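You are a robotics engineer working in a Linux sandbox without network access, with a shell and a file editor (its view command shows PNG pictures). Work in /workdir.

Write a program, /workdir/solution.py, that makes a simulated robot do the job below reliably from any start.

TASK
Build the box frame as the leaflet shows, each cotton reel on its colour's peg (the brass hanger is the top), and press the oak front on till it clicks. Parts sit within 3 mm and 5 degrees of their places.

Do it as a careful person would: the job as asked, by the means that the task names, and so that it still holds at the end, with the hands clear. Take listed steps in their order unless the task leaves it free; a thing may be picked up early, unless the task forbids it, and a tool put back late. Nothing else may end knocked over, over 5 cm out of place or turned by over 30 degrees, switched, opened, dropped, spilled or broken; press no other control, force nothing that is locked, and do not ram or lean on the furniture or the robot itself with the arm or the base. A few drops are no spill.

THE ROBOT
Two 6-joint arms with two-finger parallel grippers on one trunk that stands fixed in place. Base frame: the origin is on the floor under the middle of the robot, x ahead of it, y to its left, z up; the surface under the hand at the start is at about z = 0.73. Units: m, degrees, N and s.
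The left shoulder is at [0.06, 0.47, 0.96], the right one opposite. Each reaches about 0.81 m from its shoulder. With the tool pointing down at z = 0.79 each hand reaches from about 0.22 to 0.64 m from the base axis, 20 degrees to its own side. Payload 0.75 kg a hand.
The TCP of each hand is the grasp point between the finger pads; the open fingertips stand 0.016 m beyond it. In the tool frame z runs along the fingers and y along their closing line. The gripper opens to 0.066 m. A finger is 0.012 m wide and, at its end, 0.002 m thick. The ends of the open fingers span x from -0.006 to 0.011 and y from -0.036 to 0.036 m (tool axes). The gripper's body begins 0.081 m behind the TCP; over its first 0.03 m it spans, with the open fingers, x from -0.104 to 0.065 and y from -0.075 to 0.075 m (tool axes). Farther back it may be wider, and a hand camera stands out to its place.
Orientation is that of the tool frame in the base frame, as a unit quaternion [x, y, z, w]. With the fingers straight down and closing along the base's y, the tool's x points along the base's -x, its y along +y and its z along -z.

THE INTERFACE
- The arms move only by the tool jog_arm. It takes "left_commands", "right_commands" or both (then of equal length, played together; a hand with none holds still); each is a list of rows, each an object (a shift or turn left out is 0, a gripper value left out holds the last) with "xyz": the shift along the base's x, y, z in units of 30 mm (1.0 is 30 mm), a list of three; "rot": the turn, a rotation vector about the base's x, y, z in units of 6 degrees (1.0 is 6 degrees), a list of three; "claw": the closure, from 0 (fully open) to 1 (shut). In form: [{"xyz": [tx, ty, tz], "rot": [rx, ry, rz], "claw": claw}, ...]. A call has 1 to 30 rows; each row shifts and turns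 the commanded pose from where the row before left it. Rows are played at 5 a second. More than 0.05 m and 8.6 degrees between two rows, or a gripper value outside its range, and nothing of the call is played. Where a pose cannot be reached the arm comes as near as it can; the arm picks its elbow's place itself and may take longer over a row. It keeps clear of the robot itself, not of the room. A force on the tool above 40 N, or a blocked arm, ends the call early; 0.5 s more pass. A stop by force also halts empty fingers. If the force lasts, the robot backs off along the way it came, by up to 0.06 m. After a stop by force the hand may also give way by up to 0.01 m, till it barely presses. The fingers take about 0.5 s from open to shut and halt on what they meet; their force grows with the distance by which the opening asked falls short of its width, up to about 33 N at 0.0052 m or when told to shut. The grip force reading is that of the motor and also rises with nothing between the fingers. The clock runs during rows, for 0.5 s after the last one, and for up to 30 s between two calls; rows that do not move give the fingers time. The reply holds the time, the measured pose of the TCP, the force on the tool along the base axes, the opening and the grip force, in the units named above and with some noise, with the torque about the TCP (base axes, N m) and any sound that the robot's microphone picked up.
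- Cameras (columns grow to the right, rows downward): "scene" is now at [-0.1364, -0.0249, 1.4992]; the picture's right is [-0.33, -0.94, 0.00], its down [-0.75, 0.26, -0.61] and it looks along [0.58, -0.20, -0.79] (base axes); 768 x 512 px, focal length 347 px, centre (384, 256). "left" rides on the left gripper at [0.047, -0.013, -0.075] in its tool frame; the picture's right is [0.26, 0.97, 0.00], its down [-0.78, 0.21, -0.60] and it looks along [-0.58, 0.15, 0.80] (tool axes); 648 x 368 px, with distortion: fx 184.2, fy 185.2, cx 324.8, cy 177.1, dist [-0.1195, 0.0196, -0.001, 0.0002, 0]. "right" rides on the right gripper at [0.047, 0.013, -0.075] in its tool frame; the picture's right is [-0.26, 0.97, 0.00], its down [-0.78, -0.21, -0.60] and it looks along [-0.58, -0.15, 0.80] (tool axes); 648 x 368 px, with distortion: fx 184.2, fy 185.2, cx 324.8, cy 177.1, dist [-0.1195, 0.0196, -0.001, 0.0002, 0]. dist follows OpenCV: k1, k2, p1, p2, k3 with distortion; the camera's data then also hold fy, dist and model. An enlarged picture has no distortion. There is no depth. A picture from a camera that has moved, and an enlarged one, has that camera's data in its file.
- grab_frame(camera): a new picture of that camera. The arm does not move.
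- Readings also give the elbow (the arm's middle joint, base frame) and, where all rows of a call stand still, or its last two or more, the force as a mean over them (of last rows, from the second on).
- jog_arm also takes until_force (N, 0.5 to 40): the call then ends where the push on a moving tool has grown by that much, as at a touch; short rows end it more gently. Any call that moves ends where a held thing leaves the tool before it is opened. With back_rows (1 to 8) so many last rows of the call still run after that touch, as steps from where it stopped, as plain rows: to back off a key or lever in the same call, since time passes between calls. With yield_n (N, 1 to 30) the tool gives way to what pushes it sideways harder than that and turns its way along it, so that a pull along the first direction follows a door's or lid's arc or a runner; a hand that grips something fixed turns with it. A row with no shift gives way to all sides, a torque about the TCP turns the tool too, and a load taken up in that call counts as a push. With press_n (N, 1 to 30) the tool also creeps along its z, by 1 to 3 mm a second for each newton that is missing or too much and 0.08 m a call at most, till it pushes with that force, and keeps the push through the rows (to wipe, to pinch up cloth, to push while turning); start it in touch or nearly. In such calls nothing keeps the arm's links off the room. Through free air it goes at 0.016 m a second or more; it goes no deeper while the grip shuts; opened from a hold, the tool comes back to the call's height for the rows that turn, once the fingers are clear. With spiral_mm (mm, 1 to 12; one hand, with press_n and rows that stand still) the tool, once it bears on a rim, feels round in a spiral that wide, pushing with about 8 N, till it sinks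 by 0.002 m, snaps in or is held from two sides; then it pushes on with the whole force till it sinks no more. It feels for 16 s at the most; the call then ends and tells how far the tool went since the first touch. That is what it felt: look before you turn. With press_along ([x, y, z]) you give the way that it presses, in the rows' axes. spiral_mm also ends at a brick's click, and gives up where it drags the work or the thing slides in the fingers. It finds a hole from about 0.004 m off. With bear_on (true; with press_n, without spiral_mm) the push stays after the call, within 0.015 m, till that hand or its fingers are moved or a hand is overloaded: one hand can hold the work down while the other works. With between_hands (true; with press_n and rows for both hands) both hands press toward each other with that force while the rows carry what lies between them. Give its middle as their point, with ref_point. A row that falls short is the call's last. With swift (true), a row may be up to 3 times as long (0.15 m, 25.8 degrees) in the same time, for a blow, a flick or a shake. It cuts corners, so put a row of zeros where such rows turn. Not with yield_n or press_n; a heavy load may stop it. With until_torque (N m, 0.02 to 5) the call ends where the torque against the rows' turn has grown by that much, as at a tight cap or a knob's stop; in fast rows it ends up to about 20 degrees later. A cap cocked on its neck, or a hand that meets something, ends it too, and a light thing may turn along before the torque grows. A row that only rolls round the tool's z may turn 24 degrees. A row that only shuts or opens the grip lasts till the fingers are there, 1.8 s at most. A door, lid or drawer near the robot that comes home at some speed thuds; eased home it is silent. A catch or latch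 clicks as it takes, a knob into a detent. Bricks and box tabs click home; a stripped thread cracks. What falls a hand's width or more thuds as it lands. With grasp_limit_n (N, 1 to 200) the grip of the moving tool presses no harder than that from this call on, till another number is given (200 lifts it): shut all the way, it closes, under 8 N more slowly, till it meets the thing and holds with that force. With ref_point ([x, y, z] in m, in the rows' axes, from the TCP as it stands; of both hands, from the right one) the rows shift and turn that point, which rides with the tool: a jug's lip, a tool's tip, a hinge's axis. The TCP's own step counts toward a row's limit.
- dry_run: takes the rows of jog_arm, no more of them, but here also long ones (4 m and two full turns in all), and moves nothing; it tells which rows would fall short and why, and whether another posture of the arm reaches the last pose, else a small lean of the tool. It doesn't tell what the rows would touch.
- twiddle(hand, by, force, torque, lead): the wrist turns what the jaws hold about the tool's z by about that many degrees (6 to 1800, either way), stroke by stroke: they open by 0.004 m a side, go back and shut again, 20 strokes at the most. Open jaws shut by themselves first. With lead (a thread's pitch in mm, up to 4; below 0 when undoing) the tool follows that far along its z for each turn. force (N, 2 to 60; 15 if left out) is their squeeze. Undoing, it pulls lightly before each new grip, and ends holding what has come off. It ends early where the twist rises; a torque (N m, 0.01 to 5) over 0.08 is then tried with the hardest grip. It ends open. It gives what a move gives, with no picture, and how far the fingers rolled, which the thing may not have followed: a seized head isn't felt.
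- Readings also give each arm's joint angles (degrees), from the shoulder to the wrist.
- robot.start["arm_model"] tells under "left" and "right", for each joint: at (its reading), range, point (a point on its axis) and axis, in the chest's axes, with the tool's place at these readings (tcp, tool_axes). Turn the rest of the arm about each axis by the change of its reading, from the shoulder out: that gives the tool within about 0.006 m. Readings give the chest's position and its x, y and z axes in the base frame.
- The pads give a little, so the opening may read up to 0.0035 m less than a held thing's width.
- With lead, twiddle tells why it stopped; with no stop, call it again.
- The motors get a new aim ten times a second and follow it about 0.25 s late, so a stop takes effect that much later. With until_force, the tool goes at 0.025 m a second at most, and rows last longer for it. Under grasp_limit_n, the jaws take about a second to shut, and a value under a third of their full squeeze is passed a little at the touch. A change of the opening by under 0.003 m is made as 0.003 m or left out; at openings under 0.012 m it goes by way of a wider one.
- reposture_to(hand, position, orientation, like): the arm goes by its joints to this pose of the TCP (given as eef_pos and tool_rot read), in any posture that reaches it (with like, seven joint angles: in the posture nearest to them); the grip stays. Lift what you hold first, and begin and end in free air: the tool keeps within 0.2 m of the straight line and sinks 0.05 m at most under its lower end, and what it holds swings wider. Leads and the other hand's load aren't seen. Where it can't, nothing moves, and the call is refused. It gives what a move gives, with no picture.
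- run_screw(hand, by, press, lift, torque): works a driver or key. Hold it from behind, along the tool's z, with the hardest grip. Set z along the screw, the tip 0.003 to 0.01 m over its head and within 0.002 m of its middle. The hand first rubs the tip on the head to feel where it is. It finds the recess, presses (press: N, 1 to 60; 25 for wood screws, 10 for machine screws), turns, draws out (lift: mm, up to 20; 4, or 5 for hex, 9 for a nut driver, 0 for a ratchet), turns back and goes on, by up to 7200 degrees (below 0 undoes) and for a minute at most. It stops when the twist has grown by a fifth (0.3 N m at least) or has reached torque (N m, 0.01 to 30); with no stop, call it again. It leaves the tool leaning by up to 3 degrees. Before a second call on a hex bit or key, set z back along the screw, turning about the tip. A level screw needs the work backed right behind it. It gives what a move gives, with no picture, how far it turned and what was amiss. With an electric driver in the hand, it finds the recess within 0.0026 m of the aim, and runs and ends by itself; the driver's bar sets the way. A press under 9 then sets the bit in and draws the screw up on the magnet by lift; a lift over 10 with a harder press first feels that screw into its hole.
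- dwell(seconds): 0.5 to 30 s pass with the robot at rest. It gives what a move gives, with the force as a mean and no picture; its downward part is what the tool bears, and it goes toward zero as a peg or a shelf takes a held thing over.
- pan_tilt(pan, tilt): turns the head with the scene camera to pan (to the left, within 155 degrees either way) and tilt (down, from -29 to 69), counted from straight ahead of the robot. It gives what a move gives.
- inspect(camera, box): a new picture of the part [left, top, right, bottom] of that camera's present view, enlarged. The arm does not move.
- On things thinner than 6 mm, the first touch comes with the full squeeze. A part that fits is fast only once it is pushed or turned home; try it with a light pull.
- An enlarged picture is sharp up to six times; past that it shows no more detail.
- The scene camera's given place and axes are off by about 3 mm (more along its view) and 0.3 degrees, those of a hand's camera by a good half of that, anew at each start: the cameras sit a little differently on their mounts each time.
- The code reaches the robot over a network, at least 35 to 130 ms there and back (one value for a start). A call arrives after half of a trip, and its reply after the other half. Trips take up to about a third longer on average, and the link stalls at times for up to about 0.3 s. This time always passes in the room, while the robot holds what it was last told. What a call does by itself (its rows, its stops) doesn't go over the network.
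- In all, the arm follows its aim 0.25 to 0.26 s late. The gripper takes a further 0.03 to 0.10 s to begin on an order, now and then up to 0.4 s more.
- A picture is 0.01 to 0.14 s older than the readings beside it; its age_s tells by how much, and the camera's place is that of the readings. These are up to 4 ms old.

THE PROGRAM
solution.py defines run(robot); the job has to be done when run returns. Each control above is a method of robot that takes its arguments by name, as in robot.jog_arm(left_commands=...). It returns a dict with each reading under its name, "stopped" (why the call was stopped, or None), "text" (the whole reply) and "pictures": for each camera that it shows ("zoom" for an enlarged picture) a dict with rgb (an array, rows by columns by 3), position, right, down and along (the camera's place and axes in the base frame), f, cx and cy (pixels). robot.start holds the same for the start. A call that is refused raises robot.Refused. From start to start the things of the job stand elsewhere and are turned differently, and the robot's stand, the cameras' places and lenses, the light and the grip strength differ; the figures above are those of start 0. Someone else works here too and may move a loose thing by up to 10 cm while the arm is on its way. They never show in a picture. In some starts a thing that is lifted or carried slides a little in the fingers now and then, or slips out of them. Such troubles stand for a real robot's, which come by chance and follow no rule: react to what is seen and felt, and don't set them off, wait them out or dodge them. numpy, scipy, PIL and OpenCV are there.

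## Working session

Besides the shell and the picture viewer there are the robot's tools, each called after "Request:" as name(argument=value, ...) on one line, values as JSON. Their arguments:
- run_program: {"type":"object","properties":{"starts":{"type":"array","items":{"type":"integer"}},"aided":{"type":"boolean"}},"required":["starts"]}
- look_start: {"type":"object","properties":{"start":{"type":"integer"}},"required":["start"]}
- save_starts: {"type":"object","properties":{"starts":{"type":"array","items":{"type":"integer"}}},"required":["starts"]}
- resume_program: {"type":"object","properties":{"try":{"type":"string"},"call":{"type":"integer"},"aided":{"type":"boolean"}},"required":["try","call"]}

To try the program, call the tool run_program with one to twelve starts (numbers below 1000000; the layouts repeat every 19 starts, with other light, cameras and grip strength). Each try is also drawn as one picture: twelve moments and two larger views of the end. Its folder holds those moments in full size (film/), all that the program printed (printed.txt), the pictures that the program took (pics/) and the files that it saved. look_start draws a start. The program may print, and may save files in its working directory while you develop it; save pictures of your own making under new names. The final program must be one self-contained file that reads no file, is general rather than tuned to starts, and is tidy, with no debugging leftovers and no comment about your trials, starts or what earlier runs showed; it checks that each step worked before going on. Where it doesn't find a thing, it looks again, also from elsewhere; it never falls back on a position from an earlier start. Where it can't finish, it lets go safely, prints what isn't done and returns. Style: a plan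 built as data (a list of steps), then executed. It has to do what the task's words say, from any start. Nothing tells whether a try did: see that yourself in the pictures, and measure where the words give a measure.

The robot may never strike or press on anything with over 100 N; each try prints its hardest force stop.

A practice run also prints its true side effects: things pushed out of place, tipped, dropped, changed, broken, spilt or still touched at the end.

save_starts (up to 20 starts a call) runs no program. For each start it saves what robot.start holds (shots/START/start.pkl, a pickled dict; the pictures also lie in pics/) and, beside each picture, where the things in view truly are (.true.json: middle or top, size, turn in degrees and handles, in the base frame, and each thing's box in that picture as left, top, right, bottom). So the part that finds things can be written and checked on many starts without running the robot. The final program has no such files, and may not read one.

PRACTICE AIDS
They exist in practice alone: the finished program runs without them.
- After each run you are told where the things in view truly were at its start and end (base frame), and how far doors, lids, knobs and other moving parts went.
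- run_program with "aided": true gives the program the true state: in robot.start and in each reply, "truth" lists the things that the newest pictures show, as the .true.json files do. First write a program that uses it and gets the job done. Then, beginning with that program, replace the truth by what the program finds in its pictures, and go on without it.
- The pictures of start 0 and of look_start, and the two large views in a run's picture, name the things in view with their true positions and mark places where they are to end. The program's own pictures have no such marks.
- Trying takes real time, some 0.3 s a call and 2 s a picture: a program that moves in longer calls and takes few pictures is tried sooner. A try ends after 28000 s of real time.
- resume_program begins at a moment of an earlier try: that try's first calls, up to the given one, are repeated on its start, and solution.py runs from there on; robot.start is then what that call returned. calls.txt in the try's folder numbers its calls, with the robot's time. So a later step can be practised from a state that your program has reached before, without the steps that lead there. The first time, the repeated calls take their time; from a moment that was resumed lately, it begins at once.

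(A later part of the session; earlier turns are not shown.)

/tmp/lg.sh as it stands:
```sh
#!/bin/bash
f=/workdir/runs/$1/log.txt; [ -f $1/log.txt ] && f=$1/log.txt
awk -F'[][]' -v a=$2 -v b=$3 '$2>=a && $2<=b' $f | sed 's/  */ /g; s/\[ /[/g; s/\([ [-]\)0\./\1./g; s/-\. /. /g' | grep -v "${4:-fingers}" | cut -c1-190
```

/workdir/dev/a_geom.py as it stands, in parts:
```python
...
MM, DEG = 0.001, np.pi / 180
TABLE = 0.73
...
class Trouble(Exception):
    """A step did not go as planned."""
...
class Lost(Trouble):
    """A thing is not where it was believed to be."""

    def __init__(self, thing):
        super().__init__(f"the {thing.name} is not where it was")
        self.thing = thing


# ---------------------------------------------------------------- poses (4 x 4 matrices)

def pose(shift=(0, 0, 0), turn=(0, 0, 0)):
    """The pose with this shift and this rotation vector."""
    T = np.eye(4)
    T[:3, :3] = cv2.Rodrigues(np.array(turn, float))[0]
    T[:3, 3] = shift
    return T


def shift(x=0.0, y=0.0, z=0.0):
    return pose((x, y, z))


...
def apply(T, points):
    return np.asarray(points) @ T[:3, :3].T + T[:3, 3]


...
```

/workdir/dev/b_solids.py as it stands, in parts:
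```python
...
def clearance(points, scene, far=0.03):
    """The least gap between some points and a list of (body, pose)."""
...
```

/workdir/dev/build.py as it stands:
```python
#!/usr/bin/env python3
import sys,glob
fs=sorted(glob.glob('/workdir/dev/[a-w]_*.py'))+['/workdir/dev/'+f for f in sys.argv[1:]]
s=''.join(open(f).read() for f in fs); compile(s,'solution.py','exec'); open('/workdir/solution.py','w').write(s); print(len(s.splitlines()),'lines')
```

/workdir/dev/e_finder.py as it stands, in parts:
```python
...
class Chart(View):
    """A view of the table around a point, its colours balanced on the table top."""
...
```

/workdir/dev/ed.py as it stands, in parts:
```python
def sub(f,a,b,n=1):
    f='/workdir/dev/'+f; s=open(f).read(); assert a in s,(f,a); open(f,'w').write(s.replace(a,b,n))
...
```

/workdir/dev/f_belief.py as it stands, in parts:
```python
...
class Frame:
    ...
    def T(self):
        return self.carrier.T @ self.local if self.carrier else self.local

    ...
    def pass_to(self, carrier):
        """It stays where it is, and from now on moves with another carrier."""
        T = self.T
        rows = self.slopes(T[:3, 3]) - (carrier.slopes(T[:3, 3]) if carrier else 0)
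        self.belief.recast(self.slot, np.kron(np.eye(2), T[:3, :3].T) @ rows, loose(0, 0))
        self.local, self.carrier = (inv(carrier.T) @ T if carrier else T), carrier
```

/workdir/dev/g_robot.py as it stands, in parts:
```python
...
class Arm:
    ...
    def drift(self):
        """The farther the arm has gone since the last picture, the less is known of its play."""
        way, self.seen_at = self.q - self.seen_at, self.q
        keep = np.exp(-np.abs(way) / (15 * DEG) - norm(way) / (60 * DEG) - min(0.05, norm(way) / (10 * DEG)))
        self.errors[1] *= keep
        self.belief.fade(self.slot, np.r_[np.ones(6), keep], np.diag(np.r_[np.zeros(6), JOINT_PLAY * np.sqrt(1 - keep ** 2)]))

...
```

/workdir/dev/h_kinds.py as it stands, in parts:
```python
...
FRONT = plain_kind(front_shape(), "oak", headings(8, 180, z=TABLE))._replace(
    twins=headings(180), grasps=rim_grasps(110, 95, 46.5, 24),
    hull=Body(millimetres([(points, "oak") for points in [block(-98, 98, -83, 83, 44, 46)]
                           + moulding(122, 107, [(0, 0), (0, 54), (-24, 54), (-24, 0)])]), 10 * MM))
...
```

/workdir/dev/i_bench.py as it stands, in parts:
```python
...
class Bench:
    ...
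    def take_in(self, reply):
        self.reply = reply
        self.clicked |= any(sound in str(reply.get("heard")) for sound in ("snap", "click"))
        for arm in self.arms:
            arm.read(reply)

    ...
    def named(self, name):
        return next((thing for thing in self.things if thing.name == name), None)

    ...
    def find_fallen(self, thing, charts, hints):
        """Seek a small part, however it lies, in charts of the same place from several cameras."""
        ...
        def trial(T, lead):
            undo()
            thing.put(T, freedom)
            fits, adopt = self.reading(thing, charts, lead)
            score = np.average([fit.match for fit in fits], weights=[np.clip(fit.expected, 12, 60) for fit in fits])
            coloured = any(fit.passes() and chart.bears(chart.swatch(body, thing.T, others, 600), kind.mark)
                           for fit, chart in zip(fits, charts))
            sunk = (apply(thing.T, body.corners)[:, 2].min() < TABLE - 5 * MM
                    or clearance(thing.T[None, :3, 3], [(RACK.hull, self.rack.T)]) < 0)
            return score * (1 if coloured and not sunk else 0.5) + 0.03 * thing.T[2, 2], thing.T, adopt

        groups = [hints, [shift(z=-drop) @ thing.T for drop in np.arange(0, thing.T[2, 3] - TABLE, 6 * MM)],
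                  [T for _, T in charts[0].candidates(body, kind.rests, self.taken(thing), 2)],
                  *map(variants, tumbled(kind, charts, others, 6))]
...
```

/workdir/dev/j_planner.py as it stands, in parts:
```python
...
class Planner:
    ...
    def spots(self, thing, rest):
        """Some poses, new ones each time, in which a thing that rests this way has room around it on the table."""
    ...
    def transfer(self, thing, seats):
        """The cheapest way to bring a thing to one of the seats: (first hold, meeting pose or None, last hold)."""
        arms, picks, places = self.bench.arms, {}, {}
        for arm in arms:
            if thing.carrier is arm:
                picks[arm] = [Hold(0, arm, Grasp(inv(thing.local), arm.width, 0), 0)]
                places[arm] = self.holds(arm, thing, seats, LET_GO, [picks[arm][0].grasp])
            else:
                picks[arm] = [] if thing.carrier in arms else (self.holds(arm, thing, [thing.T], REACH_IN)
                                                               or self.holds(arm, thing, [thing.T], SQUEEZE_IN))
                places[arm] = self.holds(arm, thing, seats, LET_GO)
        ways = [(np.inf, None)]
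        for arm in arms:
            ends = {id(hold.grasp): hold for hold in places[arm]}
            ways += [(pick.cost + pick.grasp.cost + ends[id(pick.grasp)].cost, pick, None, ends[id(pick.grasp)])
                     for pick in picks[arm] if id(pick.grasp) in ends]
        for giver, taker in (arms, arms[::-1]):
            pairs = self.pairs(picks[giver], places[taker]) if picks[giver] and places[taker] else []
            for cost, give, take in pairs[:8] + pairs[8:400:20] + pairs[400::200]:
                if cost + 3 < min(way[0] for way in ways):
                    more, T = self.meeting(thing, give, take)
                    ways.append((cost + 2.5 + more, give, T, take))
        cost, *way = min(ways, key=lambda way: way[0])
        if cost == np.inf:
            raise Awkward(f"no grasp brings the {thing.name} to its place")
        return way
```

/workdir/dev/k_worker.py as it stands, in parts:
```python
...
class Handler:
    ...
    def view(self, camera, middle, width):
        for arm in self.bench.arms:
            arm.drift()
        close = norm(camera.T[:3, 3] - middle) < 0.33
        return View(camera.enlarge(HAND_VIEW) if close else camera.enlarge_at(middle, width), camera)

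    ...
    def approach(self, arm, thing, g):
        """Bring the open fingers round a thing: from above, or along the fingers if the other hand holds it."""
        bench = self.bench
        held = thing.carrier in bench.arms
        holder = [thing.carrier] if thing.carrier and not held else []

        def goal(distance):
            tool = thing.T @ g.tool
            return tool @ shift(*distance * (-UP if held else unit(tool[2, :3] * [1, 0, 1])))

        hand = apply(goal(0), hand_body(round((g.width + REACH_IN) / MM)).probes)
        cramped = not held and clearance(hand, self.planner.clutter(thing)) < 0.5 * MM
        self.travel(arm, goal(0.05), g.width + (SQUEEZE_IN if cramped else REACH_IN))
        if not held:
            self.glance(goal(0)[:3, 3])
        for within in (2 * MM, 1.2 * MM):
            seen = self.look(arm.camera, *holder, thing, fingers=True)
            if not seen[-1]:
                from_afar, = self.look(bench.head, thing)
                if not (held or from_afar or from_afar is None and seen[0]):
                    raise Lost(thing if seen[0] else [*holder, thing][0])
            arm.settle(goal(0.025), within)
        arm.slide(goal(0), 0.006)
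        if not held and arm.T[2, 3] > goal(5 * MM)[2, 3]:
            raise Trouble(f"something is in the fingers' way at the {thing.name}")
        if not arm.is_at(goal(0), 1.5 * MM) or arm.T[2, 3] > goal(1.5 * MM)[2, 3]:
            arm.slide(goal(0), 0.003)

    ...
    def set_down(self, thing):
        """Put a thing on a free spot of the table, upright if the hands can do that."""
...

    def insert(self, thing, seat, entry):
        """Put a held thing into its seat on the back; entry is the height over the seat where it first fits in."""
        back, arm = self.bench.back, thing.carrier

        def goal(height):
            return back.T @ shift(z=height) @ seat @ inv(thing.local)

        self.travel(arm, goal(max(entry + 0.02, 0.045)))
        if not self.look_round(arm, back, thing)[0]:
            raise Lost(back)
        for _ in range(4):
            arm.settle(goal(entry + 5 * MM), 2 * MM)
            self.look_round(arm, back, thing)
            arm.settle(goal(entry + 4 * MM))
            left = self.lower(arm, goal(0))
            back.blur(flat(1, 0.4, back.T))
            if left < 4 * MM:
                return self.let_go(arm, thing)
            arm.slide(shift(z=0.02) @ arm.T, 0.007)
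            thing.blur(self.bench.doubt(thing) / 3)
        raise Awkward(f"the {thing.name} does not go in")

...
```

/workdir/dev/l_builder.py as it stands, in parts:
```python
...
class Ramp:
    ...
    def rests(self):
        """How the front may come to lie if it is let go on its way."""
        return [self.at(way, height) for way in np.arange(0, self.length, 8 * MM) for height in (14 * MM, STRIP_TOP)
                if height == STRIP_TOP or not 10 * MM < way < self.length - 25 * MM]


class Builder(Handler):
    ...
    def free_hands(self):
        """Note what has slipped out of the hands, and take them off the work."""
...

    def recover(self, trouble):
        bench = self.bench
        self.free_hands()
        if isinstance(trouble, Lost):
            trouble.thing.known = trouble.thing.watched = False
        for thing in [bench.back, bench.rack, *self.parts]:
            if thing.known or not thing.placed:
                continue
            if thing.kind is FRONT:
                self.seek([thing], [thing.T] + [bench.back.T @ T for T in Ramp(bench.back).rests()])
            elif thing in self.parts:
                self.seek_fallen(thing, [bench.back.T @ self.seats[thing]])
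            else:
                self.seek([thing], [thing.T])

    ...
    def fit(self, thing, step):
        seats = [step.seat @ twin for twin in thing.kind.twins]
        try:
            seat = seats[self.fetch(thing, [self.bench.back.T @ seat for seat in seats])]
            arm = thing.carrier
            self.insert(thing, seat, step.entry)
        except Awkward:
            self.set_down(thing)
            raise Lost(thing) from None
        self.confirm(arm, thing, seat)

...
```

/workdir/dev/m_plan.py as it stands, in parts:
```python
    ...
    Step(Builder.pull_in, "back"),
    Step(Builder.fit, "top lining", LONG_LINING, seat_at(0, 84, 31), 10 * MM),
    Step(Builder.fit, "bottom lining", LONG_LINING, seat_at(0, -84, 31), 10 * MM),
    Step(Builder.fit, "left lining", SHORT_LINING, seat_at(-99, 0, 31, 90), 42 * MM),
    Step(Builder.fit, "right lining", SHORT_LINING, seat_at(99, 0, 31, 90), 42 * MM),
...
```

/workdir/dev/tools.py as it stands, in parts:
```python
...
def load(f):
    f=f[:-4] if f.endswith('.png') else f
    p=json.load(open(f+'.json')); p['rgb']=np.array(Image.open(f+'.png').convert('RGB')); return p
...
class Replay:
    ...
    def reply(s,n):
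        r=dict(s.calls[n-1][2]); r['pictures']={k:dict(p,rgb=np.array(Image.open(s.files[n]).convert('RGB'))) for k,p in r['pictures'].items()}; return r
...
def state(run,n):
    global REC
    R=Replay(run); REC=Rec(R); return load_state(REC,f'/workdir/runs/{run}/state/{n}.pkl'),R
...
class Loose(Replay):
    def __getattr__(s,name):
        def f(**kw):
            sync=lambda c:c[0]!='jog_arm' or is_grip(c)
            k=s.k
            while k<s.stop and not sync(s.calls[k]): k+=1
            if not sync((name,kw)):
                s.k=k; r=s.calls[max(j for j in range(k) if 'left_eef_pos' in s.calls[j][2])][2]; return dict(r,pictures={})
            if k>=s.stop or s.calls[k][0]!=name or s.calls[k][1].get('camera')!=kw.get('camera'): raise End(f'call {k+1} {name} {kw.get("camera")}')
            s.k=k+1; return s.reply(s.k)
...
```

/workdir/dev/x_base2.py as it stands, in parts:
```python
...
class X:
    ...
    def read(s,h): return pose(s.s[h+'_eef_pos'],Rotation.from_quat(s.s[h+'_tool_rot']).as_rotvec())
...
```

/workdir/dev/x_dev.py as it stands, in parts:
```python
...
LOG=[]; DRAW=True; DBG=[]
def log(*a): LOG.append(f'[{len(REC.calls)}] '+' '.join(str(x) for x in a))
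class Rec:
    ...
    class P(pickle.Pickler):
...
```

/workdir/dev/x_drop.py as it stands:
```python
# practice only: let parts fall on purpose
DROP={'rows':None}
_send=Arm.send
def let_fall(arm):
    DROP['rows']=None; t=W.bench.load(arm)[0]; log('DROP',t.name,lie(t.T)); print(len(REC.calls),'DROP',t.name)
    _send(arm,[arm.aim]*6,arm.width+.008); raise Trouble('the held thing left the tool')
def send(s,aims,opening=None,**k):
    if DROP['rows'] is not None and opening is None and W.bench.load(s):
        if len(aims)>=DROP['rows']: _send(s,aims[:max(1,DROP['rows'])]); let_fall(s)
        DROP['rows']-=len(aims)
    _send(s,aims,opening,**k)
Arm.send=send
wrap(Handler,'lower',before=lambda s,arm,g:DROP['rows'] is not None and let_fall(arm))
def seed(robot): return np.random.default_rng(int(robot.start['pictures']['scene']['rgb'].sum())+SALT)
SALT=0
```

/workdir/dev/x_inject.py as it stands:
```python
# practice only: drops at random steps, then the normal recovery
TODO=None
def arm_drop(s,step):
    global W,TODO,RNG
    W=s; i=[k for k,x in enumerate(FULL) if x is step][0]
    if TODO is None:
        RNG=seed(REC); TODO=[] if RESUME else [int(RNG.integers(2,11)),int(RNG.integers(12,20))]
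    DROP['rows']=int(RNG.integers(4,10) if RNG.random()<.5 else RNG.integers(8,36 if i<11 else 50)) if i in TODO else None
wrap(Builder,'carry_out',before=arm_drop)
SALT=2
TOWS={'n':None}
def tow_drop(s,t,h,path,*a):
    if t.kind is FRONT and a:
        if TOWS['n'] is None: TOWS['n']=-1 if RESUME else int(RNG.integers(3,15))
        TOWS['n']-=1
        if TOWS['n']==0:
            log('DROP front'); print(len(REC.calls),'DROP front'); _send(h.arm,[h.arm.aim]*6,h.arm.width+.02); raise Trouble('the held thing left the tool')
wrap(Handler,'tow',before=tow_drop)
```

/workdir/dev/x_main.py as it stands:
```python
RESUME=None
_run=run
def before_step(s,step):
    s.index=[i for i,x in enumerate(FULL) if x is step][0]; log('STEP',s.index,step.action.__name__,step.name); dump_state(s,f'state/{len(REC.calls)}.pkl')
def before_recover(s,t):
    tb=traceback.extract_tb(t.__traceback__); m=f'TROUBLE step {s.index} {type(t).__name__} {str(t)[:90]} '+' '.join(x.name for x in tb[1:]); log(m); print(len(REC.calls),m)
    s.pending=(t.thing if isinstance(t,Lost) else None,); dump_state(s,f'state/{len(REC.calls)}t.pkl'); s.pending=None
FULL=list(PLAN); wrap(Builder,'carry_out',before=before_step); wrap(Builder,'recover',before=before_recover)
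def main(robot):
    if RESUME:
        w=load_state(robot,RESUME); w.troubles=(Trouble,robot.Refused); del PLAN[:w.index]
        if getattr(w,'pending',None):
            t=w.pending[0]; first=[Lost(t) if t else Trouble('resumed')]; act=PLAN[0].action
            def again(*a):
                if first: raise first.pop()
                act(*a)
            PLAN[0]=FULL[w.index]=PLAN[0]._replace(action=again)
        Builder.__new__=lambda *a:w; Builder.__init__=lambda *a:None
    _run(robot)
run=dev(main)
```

```bash
cd /workdir && /tmp/lg.sh 036_start20 494 592 | grep -v "obs rack" | sed 's/|.* \[/ [/' | cut -c1-150; sed -n 1,60p dev/tools.py | cut -c1-200
```

```text
[495] obs back True s.88n512 l.86n446 r.83n201 [-.1 -.1 . . . . ]
[495] obs right lining True s.87n35 l.84n79 r.83n40 [. .1 -.4 .4 . -.1]
[497] settled [.2 1.5 6.9 -1.3 . -.2]
[500] obs back True s.91n642 l.87n505 r.73n161 [. . . . . -.]
[500] obs right lining True s.00n0- l.88n61 r.96n72 [. . .2 -.1 .1 . ]
[506] settled [2. .8 .8 .2 .1 .1]
[512] LOWER 3.6 [7.7 1.2 3.6 -2.4 -2.2 -1.1] [-19.5, -16.9, 17.9]
[513] grip right 15.0 .0149
[517] obs back True s.90n636 l.78n473 r.74n163 [-.2 3.2 -.2 . . .9]
[517] obs right lining True s.00n0- l.00n79 r.84n55 [.3 -.2 .2 .2 . . ]
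[517] MISFIT confirm right lining .4 [.2 -.2 .2 .2 . . ]
[517] STEP 16 fit upper long divider
[517] PLAN upper long divider left c0.4 tip[-45. . 4.] lean-20 cam180 | None | left c0.1 tip[-45. . 4.] lean-20 cam180
[522] obs upper long divider True l.62n75 [.2 -.1 . .1 . . ]
[523] settled [.5 -1.7 1.2 -.2 -.1 .2]
[524] obs upper long divider True l.58n80 [-.1 . . . . . ]
[525] settled [.7 -.2 -.3 -.2 .1 -.1]
[528] grip left .0 .0038
[533] obs back True s.97n441 r.74n301 l.57n136- [-.1 .2 -.1 . . . ]
[533] obs upper long divider True s.92n156 r.55n17- l.68n40 [.3 .2 .5 .8 -.2 .2]
[534] settled [-1. 1. -5.7 .3 .2 . ]
[537] obs back True s.95n435 r.72n298 l.66n139 [. .1 -.1 . . . ]
[537] obs upper long divider True s.80n138 r.77n26 l.53n32 [-.1 -.1 .6 .1 -.1 . ]
[539] settled [-.1 -.5 1.2 -.2 -.1 . ]
[544] LOWER 8.7 [-.1 -2.4 8.7 -.9 -.3 .1] [1.5, -2.7, 8.2]
[548] settled [-2. -1. 2.5 -.2 -.2 .2]
[551] obs back True s.95n432 r.85n330 l.73n138 [-.1 -.1 . . . .1]
[551] obs upper long divider True s.89n149 r.85n31 l.56n35- [-.8 -.1 -4. .2 4.9 -.1]
[555] settled [.1 .2 .9 . -.1 -.1]
[560] LOWER 9.4 [.1 -2.3 9.4 -.7 -.1 .1] [-7.8, 6.8, 10.0]
[562] settled [-2.1 .5 .4 -.2 -.3 .1]
[565] obs back True s.94n428 r.86n333 l.70n134 [. . .1 . . . ]
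[565] obs upper long divider True s.86n143 r.80n31 l.56n33 [-1.1 -.2 -3.5 -.2 4.4 -.2]
[571] settled [.5 -.4 2. -.1 -.2 . ]
[576] LOWER 9.2 [.2 -1.3 9.2 -.6 -.1 .3] [-1.2, -.1, 8.1]
[578] settled [-.8 -1. -.5 .1 -.2 -.1]
[581] obs back True s.95n427 r.72n298 l.65n117 [-.1 . -.1 . . . ]
[581] obs upper long divider True s.85n142 r.72n28 l.66n38 [-.3 -.1 -3. . 4.4 -.1]
[587] settled [-.6 -.7 -.3 -.3 . -.3]
[591] LOWER 11.9 [.4 -.9 11.9 -.7 .1 . ] [2.2, -3.3, 7.5]
[592] PLAN upper long divider left c0.0 tip[-43.3 .1 3.1] lean-34 cam-179 | None | left c0.2 tip[-43.3 .1 3.1] lean-34 cam-179
import sys,pickle,json,glob,os,time
from PIL import Image
for f in sorted(glob.glob('/workdir/dev/[a-w]_*.py')): exec(compile(open(f).read(),f,'exec'))
exec(open('/workdir/dev/par.py').read())
np.set_printoptions(precision=2,suppress=True,linewidth=200)
def load(f):
    f=f[:-4] if f.endswith('.png') else f
    p=json.load(open(f+'.json')); p['rgb']=np.array(Image.open(f+'.png').convert('RGB')); return p
def draw(view,items,sc=2,crop=None):
    im=cv2.resize(np.clip(view.rgb,0,255).astype('u1'),None,fx=sc,fy=sc,interpolation=cv2.INTER_CUBIC)
    for it in items:
        if isinstance(it,Fit):
            if not hasattr(it,'edges'): continue
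            pts,good=it.edges.at,it.good
        elif isinstance(it,Edges): pts,good=it.at,np.full(len(it.at),2)
        else: pts,good=np.atleast_2d(it),np.full(len(np.atleast_2d(it)),2)
        for p,g in zip(pts,good):
            u,v=np.rint((p+0.5)*sc-0.5).astype(int)
            if 0<=u<im.shape[1]-1 and 0<=v<im.shape[0]-1: im[v:v+(2 if sc>1 else 1),u:u+(2 if sc>1 else 1)]=[(255,0,0),(0,255,0),(0,255,255)][int(g)]
    if crop: im=im[int(crop[1]*sc):int(crop[3]*sc),int(crop[0]*sc):int(crop[2]*sc)]
    return im
def sheet(ims,cols,out='/tmp/a.png'):
    h=max(i.shape[0] for i in ims); w=max(i.shape[1] for i in ims); rows=(len(ims)+cols-1)//cols
    M=np.zeros((rows*h,cols*w,3),'u1')
    for k,i in enumerate(ims): M[k//cols*h:k//cols*h+i.shape[0],k%cols*w:k%cols*w+i.shape[1]]=i
    Image.fromarray(M).save(out)
def label(im,t):
    im=np.ascontiguousarray(im); cv2.putText(im,str(t),(3,14),0,0.5,(255,0,255),1); return im
U=np.array([1e3]*3+[1/DEG]*3)
def rd(r,h): return pose(r[h+'_eef_pos'],Rotation.from_quat(r[h+'_tool_rot']).as_rotvec())
def untint(t): return np.clip(np.exp(t@np.linalg.inv(WEIGH_COLOUR*[2.2,3.4,3.4]))-25,0,255).astype('u1')
def render(view,scene,step=1):
    u,v=np.meshgrid(np.arange(0,view.size[0],step),np.arange(0,view.size[1],step))
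    return np.clip(np.exp(cast(view.eye,view.rays(np.stack([u,v],-1).reshape(-1,2)),scene)[1]),0,255).astype('u1').reshape(*u.shape,3)
class End(BaseException): pass
class Replay:
    Refused=type('Refused',(Exception,),{})
    def __init__(s,d,stop=None):
        s.d=glob.glob(f'/workdir/runs/{d}*')[0] if not os.path.isdir(f'/workdir/runs/{d}') else f'/workdir/runs/{d}'; s.start,s.calls=pickle.load(open(s.d+'/rec.pkl','rb')); s.k=0; s.stop=stop or len(
        fs=sorted((f for f in glob.glob(s.d+'/pics/*.png') if '/000_' not in f[-16:]),key=lambda f:int(os.path.basename(f).split('_')[0])); s.files=dict(zip([k+1 for k,c in enumerate(s.calls) if c[2][
    def reply(s,n):
        r=dict(s.calls[n-1][2]); r['pictures']={k:dict(p,rgb=np.array(Image.open(s.files[n]).convert('RGB'))) for k,p in r['pictures'].items()}; return r
    def __getattr__(s,name):
        def f(**kw):
            if s.k>=s.stop or s.calls[s.k][0]!=name: raise End(f'call {s.k+1} {name}')
            s.k+=1; return s.reply(s.k)
        return f
def replay(d,stop=None,src=None):
    """Run a solution on recorded replies; returns its globals and the locals of the frames where it ended."""
    R=Replay(d,stop); G={'__name__':'sol'}; f=src or R.d+'/solution.py'; exec(compile(open(f).read(),f,'exec'),G); os.makedirs('/tmp/rp',exist_ok=True); os.chdir('/tmp/rp'); L={}
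    try: G['run'](R)
    except End as e:
        print('END',e); tb=e.__traceback__
        while tb: L[tb.tb_frame.f_code.co_name]=dict(tb.tb_frame.f_locals); tb=tb.tb_next
    os.chdir('/workdir'); return G,L
if os.path.exists('/tmp/a.png'): os.remove('/tmp/a.png')
def track(run,side):
    """per jog call of one arm: n, t, rows, aim, q, torque, width"""
    R=Replay(run); q=read_joints(side,R.start); A=forward(side,q-np.array([0,.5,.5,0,0,0])*(q[1]+q[2]+q[4]-np.pi)); out=[]
    for n,(name,kw,r) in enumerate(R.calls,1):
```

```bash
cd /workdir && rm -rf /tmp/dev_bak5 && cp -r dev /tmp/dev_bak5 && cat dev/ed.py && cat > /tmp/e4.py <<'EOF'
exec(open('/workdir/dev/ed.py').read())
sub('a_geom.py','''    """A thing is not where it was believed to be."""

    def __init__(self, thing):
        super().__init__(f"the {thing.name} is not where it was")
        self.thing = thing
''','''    """A thing is not where it was believed to be."""
    words = "the {} is not where it was"

    def __init__(self, thing):
        super().__init__(self.words.format(thing.name))
        self.thing = thing


class Crowded(Lost):
    """Something is in the way of the fingers."""
    words = "the fingers cannot get at the {}"
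''')
sub('j_planner.py','''        ways = [(np.inf, None)]
''','''        if not any(picks.values()):
            raise Crowded(thing)
        ways = [(np.inf, None)]
''')
sub('k_worker.py','''raise Trouble(f"something is in the fingers' way at the {thing.name}")''','raise Crowded(thing)')
sub('k_worker.py','''    def insert(self, thing, seat, entry):''','''    def empty_hands(self, *but):
        for arm in self.bench.arms:
            for thing in self.bench.load(arm):
                if thing not in but:
                    self.set_down(thing)

    def insert(self, thing, seat, entry):''')
sub('l_builder.py','''    def recover(self, trouble):
        bench = self.bench
        self.free_hands()
''','''    def make_room(self, thing):
        """Take away a small loose part that a thing has come to lie against."""
        points = apply(thing.T, thing.kind.hull.probes)
        for part in self.parts:
            movable = part is not thing and part.kind is not FRONT and part.carrier is not self.bench.back
            if movable and clearance(points, [(part.kind.hull, part.T)]) < 10 * MM:
                return self.set_down(part)

    def recover(self, trouble):
        bench = self.bench
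        self.free_hands()
        if isinstance(trouble, Crowded):
            self.make_room(trouble.thing)
''')
sub('l_builder.py','''                for arm in self.bench.arms:
                    for thing in self.bench.load(arm):
                        self.set_down(thing)
''','''                self.empty_hands()
''')
sub('l_builder.py','''        seats = [step.seat @ twin for twin in thing.kind.twins]
''','''        seats = [step.seat @ twin for twin in thing.kind.twins]
        self.empty_hands(thing)
''')
sub('i_bench.py','''            return score * (1 if coloured and not sunk else 0.5) + 0.03 * thing.T[2, 2], thing.T, adopt

        groups = [hints, [shift(z=-drop) @ thing.T for drop in np.arange(0, thing.T[2, 3] - TABLE, 6 * MM)],
                  [T for''','''            upright = min(0.03 * thing.T[2, 2], 0.15 * thing.T[2, 2])
            return score * (1 if coloured and not sunk else 0.5) + upright, thing.T, adopt

        fallen = [shift(z=-drop) @ thing.T for drop in np.arange(0, thing.T[2, 3] - TABLE, 6 * MM)]
        toppled = [[T @ pose((0, -side * way * MM, 0), (side * 72 * DEG, 0, 0)) for T in fallen[-6:] for way in (10, 15, 20)]
                   for side in (-1, 1)]
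        groups = [hints, fallen, *toppled,
                  [T for''')
EOF
python /tmp/e4.py; grep -n "def state" -A12 dev/tools.py | cut -c1-220; cat /tmp/a3.py | cut -c1-220; for r in 22 24 31 32 27 20; do ls runs/036_start$r/state | grep t.pkl | tr '\n' ' '; echo; done
```

```text
def sub(f,a,b,n=1):
    f='/workdir/dev/'+f; s=open(f).read(); assert a in s,(f,a); open(f,'w').write(s.replace(a,b,n))
def cut(f,a,z,b):
    """replace from a up to (not including) z; z None = end"""
    f='/workdir/dev/'+f; s=open(f).read(); i=s.index(a); j=len(s) if z is None else s.index(z,i+1); open(f,'w').write(s[:i]+b+s[j:])
74:def state(run,n):
75-    global REC
76-    R=Replay(run); REC=Rec(R); return load_state(REC,f'/workdir/runs/{run}/state/{n}.pkl'),R
77-def residuals(fit,body,least=6):
78-    e=fit.edges; off,st=Edges(e.view,body,fit.T,fit.others,6).nearest(5) if 0 else e.nearest(3.5); key=body.ends[e.ids]; out=[]
79-    for k in np.unique(key,axis=0):
80-        m=(key==k).all(1)
81-        if m.sum()<least: continue
82-        ok=m&(st>0); a,b=body.corners[k]*1e3; sl=e.slopes[m,:3].mean(0)@fit.T[:3,:3]*1e-3
83-        out.append(f"{a} {b} n{m.sum()} found{ok.sum()/m.sum():.1f} off {np.median(off[ok]) if ok.any() else 0:.2f}px  px/mm {sl}")
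84-    return out
85-def is_grip(c): 
86-    rows=[v for k,v in c[1].items() if k.endswith('_commands')]
exec(open('/workdir/dev/tools.py').read()); exec(open('/workdir/dev/x_dev.py').read())
CASES=[('034_start34','318t','white reel'),('034_start36','48t','red reel'),('034_start28','160t','blue reel'),('034_start31','76t','orange reel'),('034_start22','660t','left short divider'),('034_start20','675t','right 
if __name__=='__main__':
  ims=[]
  for run,n,name in CASES:
    w,R=state(run,n); b=w.bench; t=b.named(name); P=w.planner
    print(run,name,lie(t.T),t.known); rows=[]
    for arm in b.arms:
      for g in t.kind.grasps:
        T=t.T@g.tool
        if T[2,2]<-.5 and arm.posture_for(T) is not None:
            hb=hand_body(round((g.width+REACH_IN)/MM)); pr=apply(T,hb.probes); near=hb.probes[:,2]>-.034; sc=P.obstacles(t)
            rows.append((min(clearance(pr[near],sc),clearance(pr[~near],sc)-.0065)*1e3,arm.side,g.width,T[:3,2],arm.posture_for(shift(z=.05)@T) is not None,[o.name for o in b.things if o.known and o is not t and clearanc
    rows.sort(key=lambda r:-r[0]); print(len(rows)); [print('  ',f'{r[0]:.1f}',*r[1:]) for r in rows[:4]]
    k=int(n[:-1]); cams={'scene':b.head,'left':b.left.camera,'right':b.right.camera}
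    for j in (k-2,k-1,k):
        c=View(R.reply(j)['pictures']['zoom'],cams[R.calls[j-1][1]['camera']]); e=Edges(c,t.kind.body,t.T,b.scenery(t),4); m=c.project(t.T[:3,3]); r=90 if t.is_reel else 140
        ims.append(label(cv2.resize(cv2.getRectSubPix(draw(c,[e.at],1),(2*r,2*r),tuple(map(float,m))),(300,300)),run))
  sheet(ims,6)
239t.pkl 554t.pkl 572t.pkl 71t.pkl 
223t.pkl 327t.pkl 340t.pkl 70t.pkl 
234t.pkl 32t.pkl 404t.pkl 447t.pkl 455t.pkl 
225t.pkl 408t.pkl 424t.pkl 435t.pkl 448t.pkl 460t.pkl 471t.pkl 482t.pkl 
135t.pkl 265t.pkl 319t.pkl 514t.pkl 540t.pkl 543t.pkl 546t.pkl 549t.pkl 
1065t.pkl 1151t.pkl 194t.pkl 403t.pkl 602t.pkl 692t.pkl 793t.pkl 879t.pkl 977t.pkl 
```

```bash
cd /workdir && cat > /tmp/a8.py <<'EOF'
exec(open('/workdir/dev/tools.py').read()); exec(open('/workdir/dev/x_dev.py').read()); DRAW=False
def refind(run,n,name,k):
    w,R=state(run,n); b=w.bench; t=b.named(name); t.pass_to(None); t.known=False
    for j in range(int(n[:-1])+1,k-2):
        if 'left_eef_pos' in R.calls[j-1][2]: b.take_in(R.calls[j-1][2])
    for a in b.arms: a.drift()
    cams={'scene':b.head,'left':b.left.camera,'right':b.right.camera}
    ch=[Chart(R.reply(j)['pictures']['zoom'],cams[R.calls[j-1][1]['camera']],np.r_[t.T[:2,3],TABLE]) for j in (k-2,k-1,k)]
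    REC.truth=R.calls[k-3][2].get('truth'); t0=time.time(); b.find_fallen(t,ch,[b.back.T@w.seats[t]]); print(run,re.sub(' +',' ',LOG[-1]),round(time.time()-t0))
    return w,t
import re
def first(run,n):
    return next(int(l[1:l.index(']')]) for l in open(f'/workdir/runs/{run}/log.txt') if 'FALLEN' in l and int(l[1:l.index(']')])>int(n[:-1]))
for run,n,name in [('036_start22','554t','left short divider'),('036_start24','327t','top lining'),('036_start31','447t','left lining'),('036_start32','408t','right lining'),('036_start20','403t','left lining')]:
    w,t=refind(run,n,name,first(run,n)); b=w.bench; P=w.planner
    if not t.known: continue
    try: P.transfer(t,[b.back.T@w.seats[t]@x for x in t.kind.twins]); print('  ',re.sub(' +',' ',LOG[-1]))
    except Trouble as e: print('  ',type(e).__name__,e)
    def sd(part):
        try: P.transfer(part,P.spots(part,part.kind.rests[0])); print('   room:',re.sub(' +',' ',LOG[-1]))
        except Trouble as e: print('   room:',type(e).__name__,e)
    w.set_down=sd; w.make_room(t)
EOF
python /tmp/a8.py
```

```text
036_start22 [0] FALLEN left short divider True [419.3 372.9 746.4 -84. 0.3 21.5] [([0.42, 0.37, 0.746], 21.0, 90)] 22
   [0] PLAN left short divider left c3.0 tip[60. -1.2 0. ] lean0 cam-150 | (array([330., -90., 950.]), -160) | right c0.1 tip[ 0. 0. -2.] lean10 cam-0
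   room: [0] PLAN right short divider left c0.1 tip[60. 0. 4.] lean10 cam180 | (array([360., 0., 930.]), 80) | right c0.0 tip[-45. 0. -2.] lean20 cam-0
036_start24 [0] FALLEN top lining True [433.1 143.5 752.8 -68.4 0.1 14.8] [([0.438, 0.14, 0.752], 15.0, 68)] 26
   Crowded the fingers cannot get at the top lining
   room: [0] PLAN bottom lining left c0.1 tip[0. 0. 9.] lean-0 cam180 | None | left c3.3 tip[0. 0. 9.] lean-0 cam180
036_start31 [0] FALLEN left lining True [528.9 206.5 751.6 -67.7 -0.2 -9.6] [([0.526, 0.206, 0.752], -10.0, 68)] 26
   Crowded the fingers cannot get at the left lining
   room: [0] PLAN right lining left c0.2 tip[0. 0. 9.] lean-0 cam180 | None | left c0.0 tip[0. 0. 9.] lean-0 cam180
036_start32 [0] FALLEN right lining True [381.3 165.3 751.5 -73.6 -0. 9. ] [([0.377, 0.165, 0.751], 9.0, 74)] 24
   [0] PLAN right lining left c1.6 tip[-15. 2.1 -0. ] lean-0 cam-10 | (array([330., 90., 950.]), 140) | right c0.1 tip[45. 0. 3.] lean10 cam180
   room: [0] PLAN upper long divider left c0.3 tip[-90. 0. -2.] lean-10 cam180 | None | left c2.6 tip[-90. 0. -2.] lean-10 cam180
036_start20 [0] FALLEN left lining True [419.7 49.8 782.7 0. 16.8 0.3] [([0.419, 0.049, 0.783], 1.0, 17)] 22
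   [0] PLAN left lining left c0.0 tip[-15. 0. 3.] lean10 cam-0 | None | left c0.0 tip[-15. 0. 3.] lean10 cam-0
```

```bash
cd /workdir && python - <<'EOF'
exec(open('/workdir/dev/ed.py').read())
sub('x_inject.py',"[int(RNG.integers(2,11)),int(RNG.integers(12,20))]","[int(RNG.integers(12,16)),int(RNG.integers(16,20))]")
sub('x_inject.py',"int(RNG.integers(4,10) if RNG.random()<.5 else RNG.integers(8,36 if i<11 else 50))","int(RNG.integers(4,10))")
sub('x_inject.py',"SALT=2","SALT=3")
EOF
python dev/build.py x_dev.py x_main.py x_drop.py x_inject.py
```

```text
2197 lines
```

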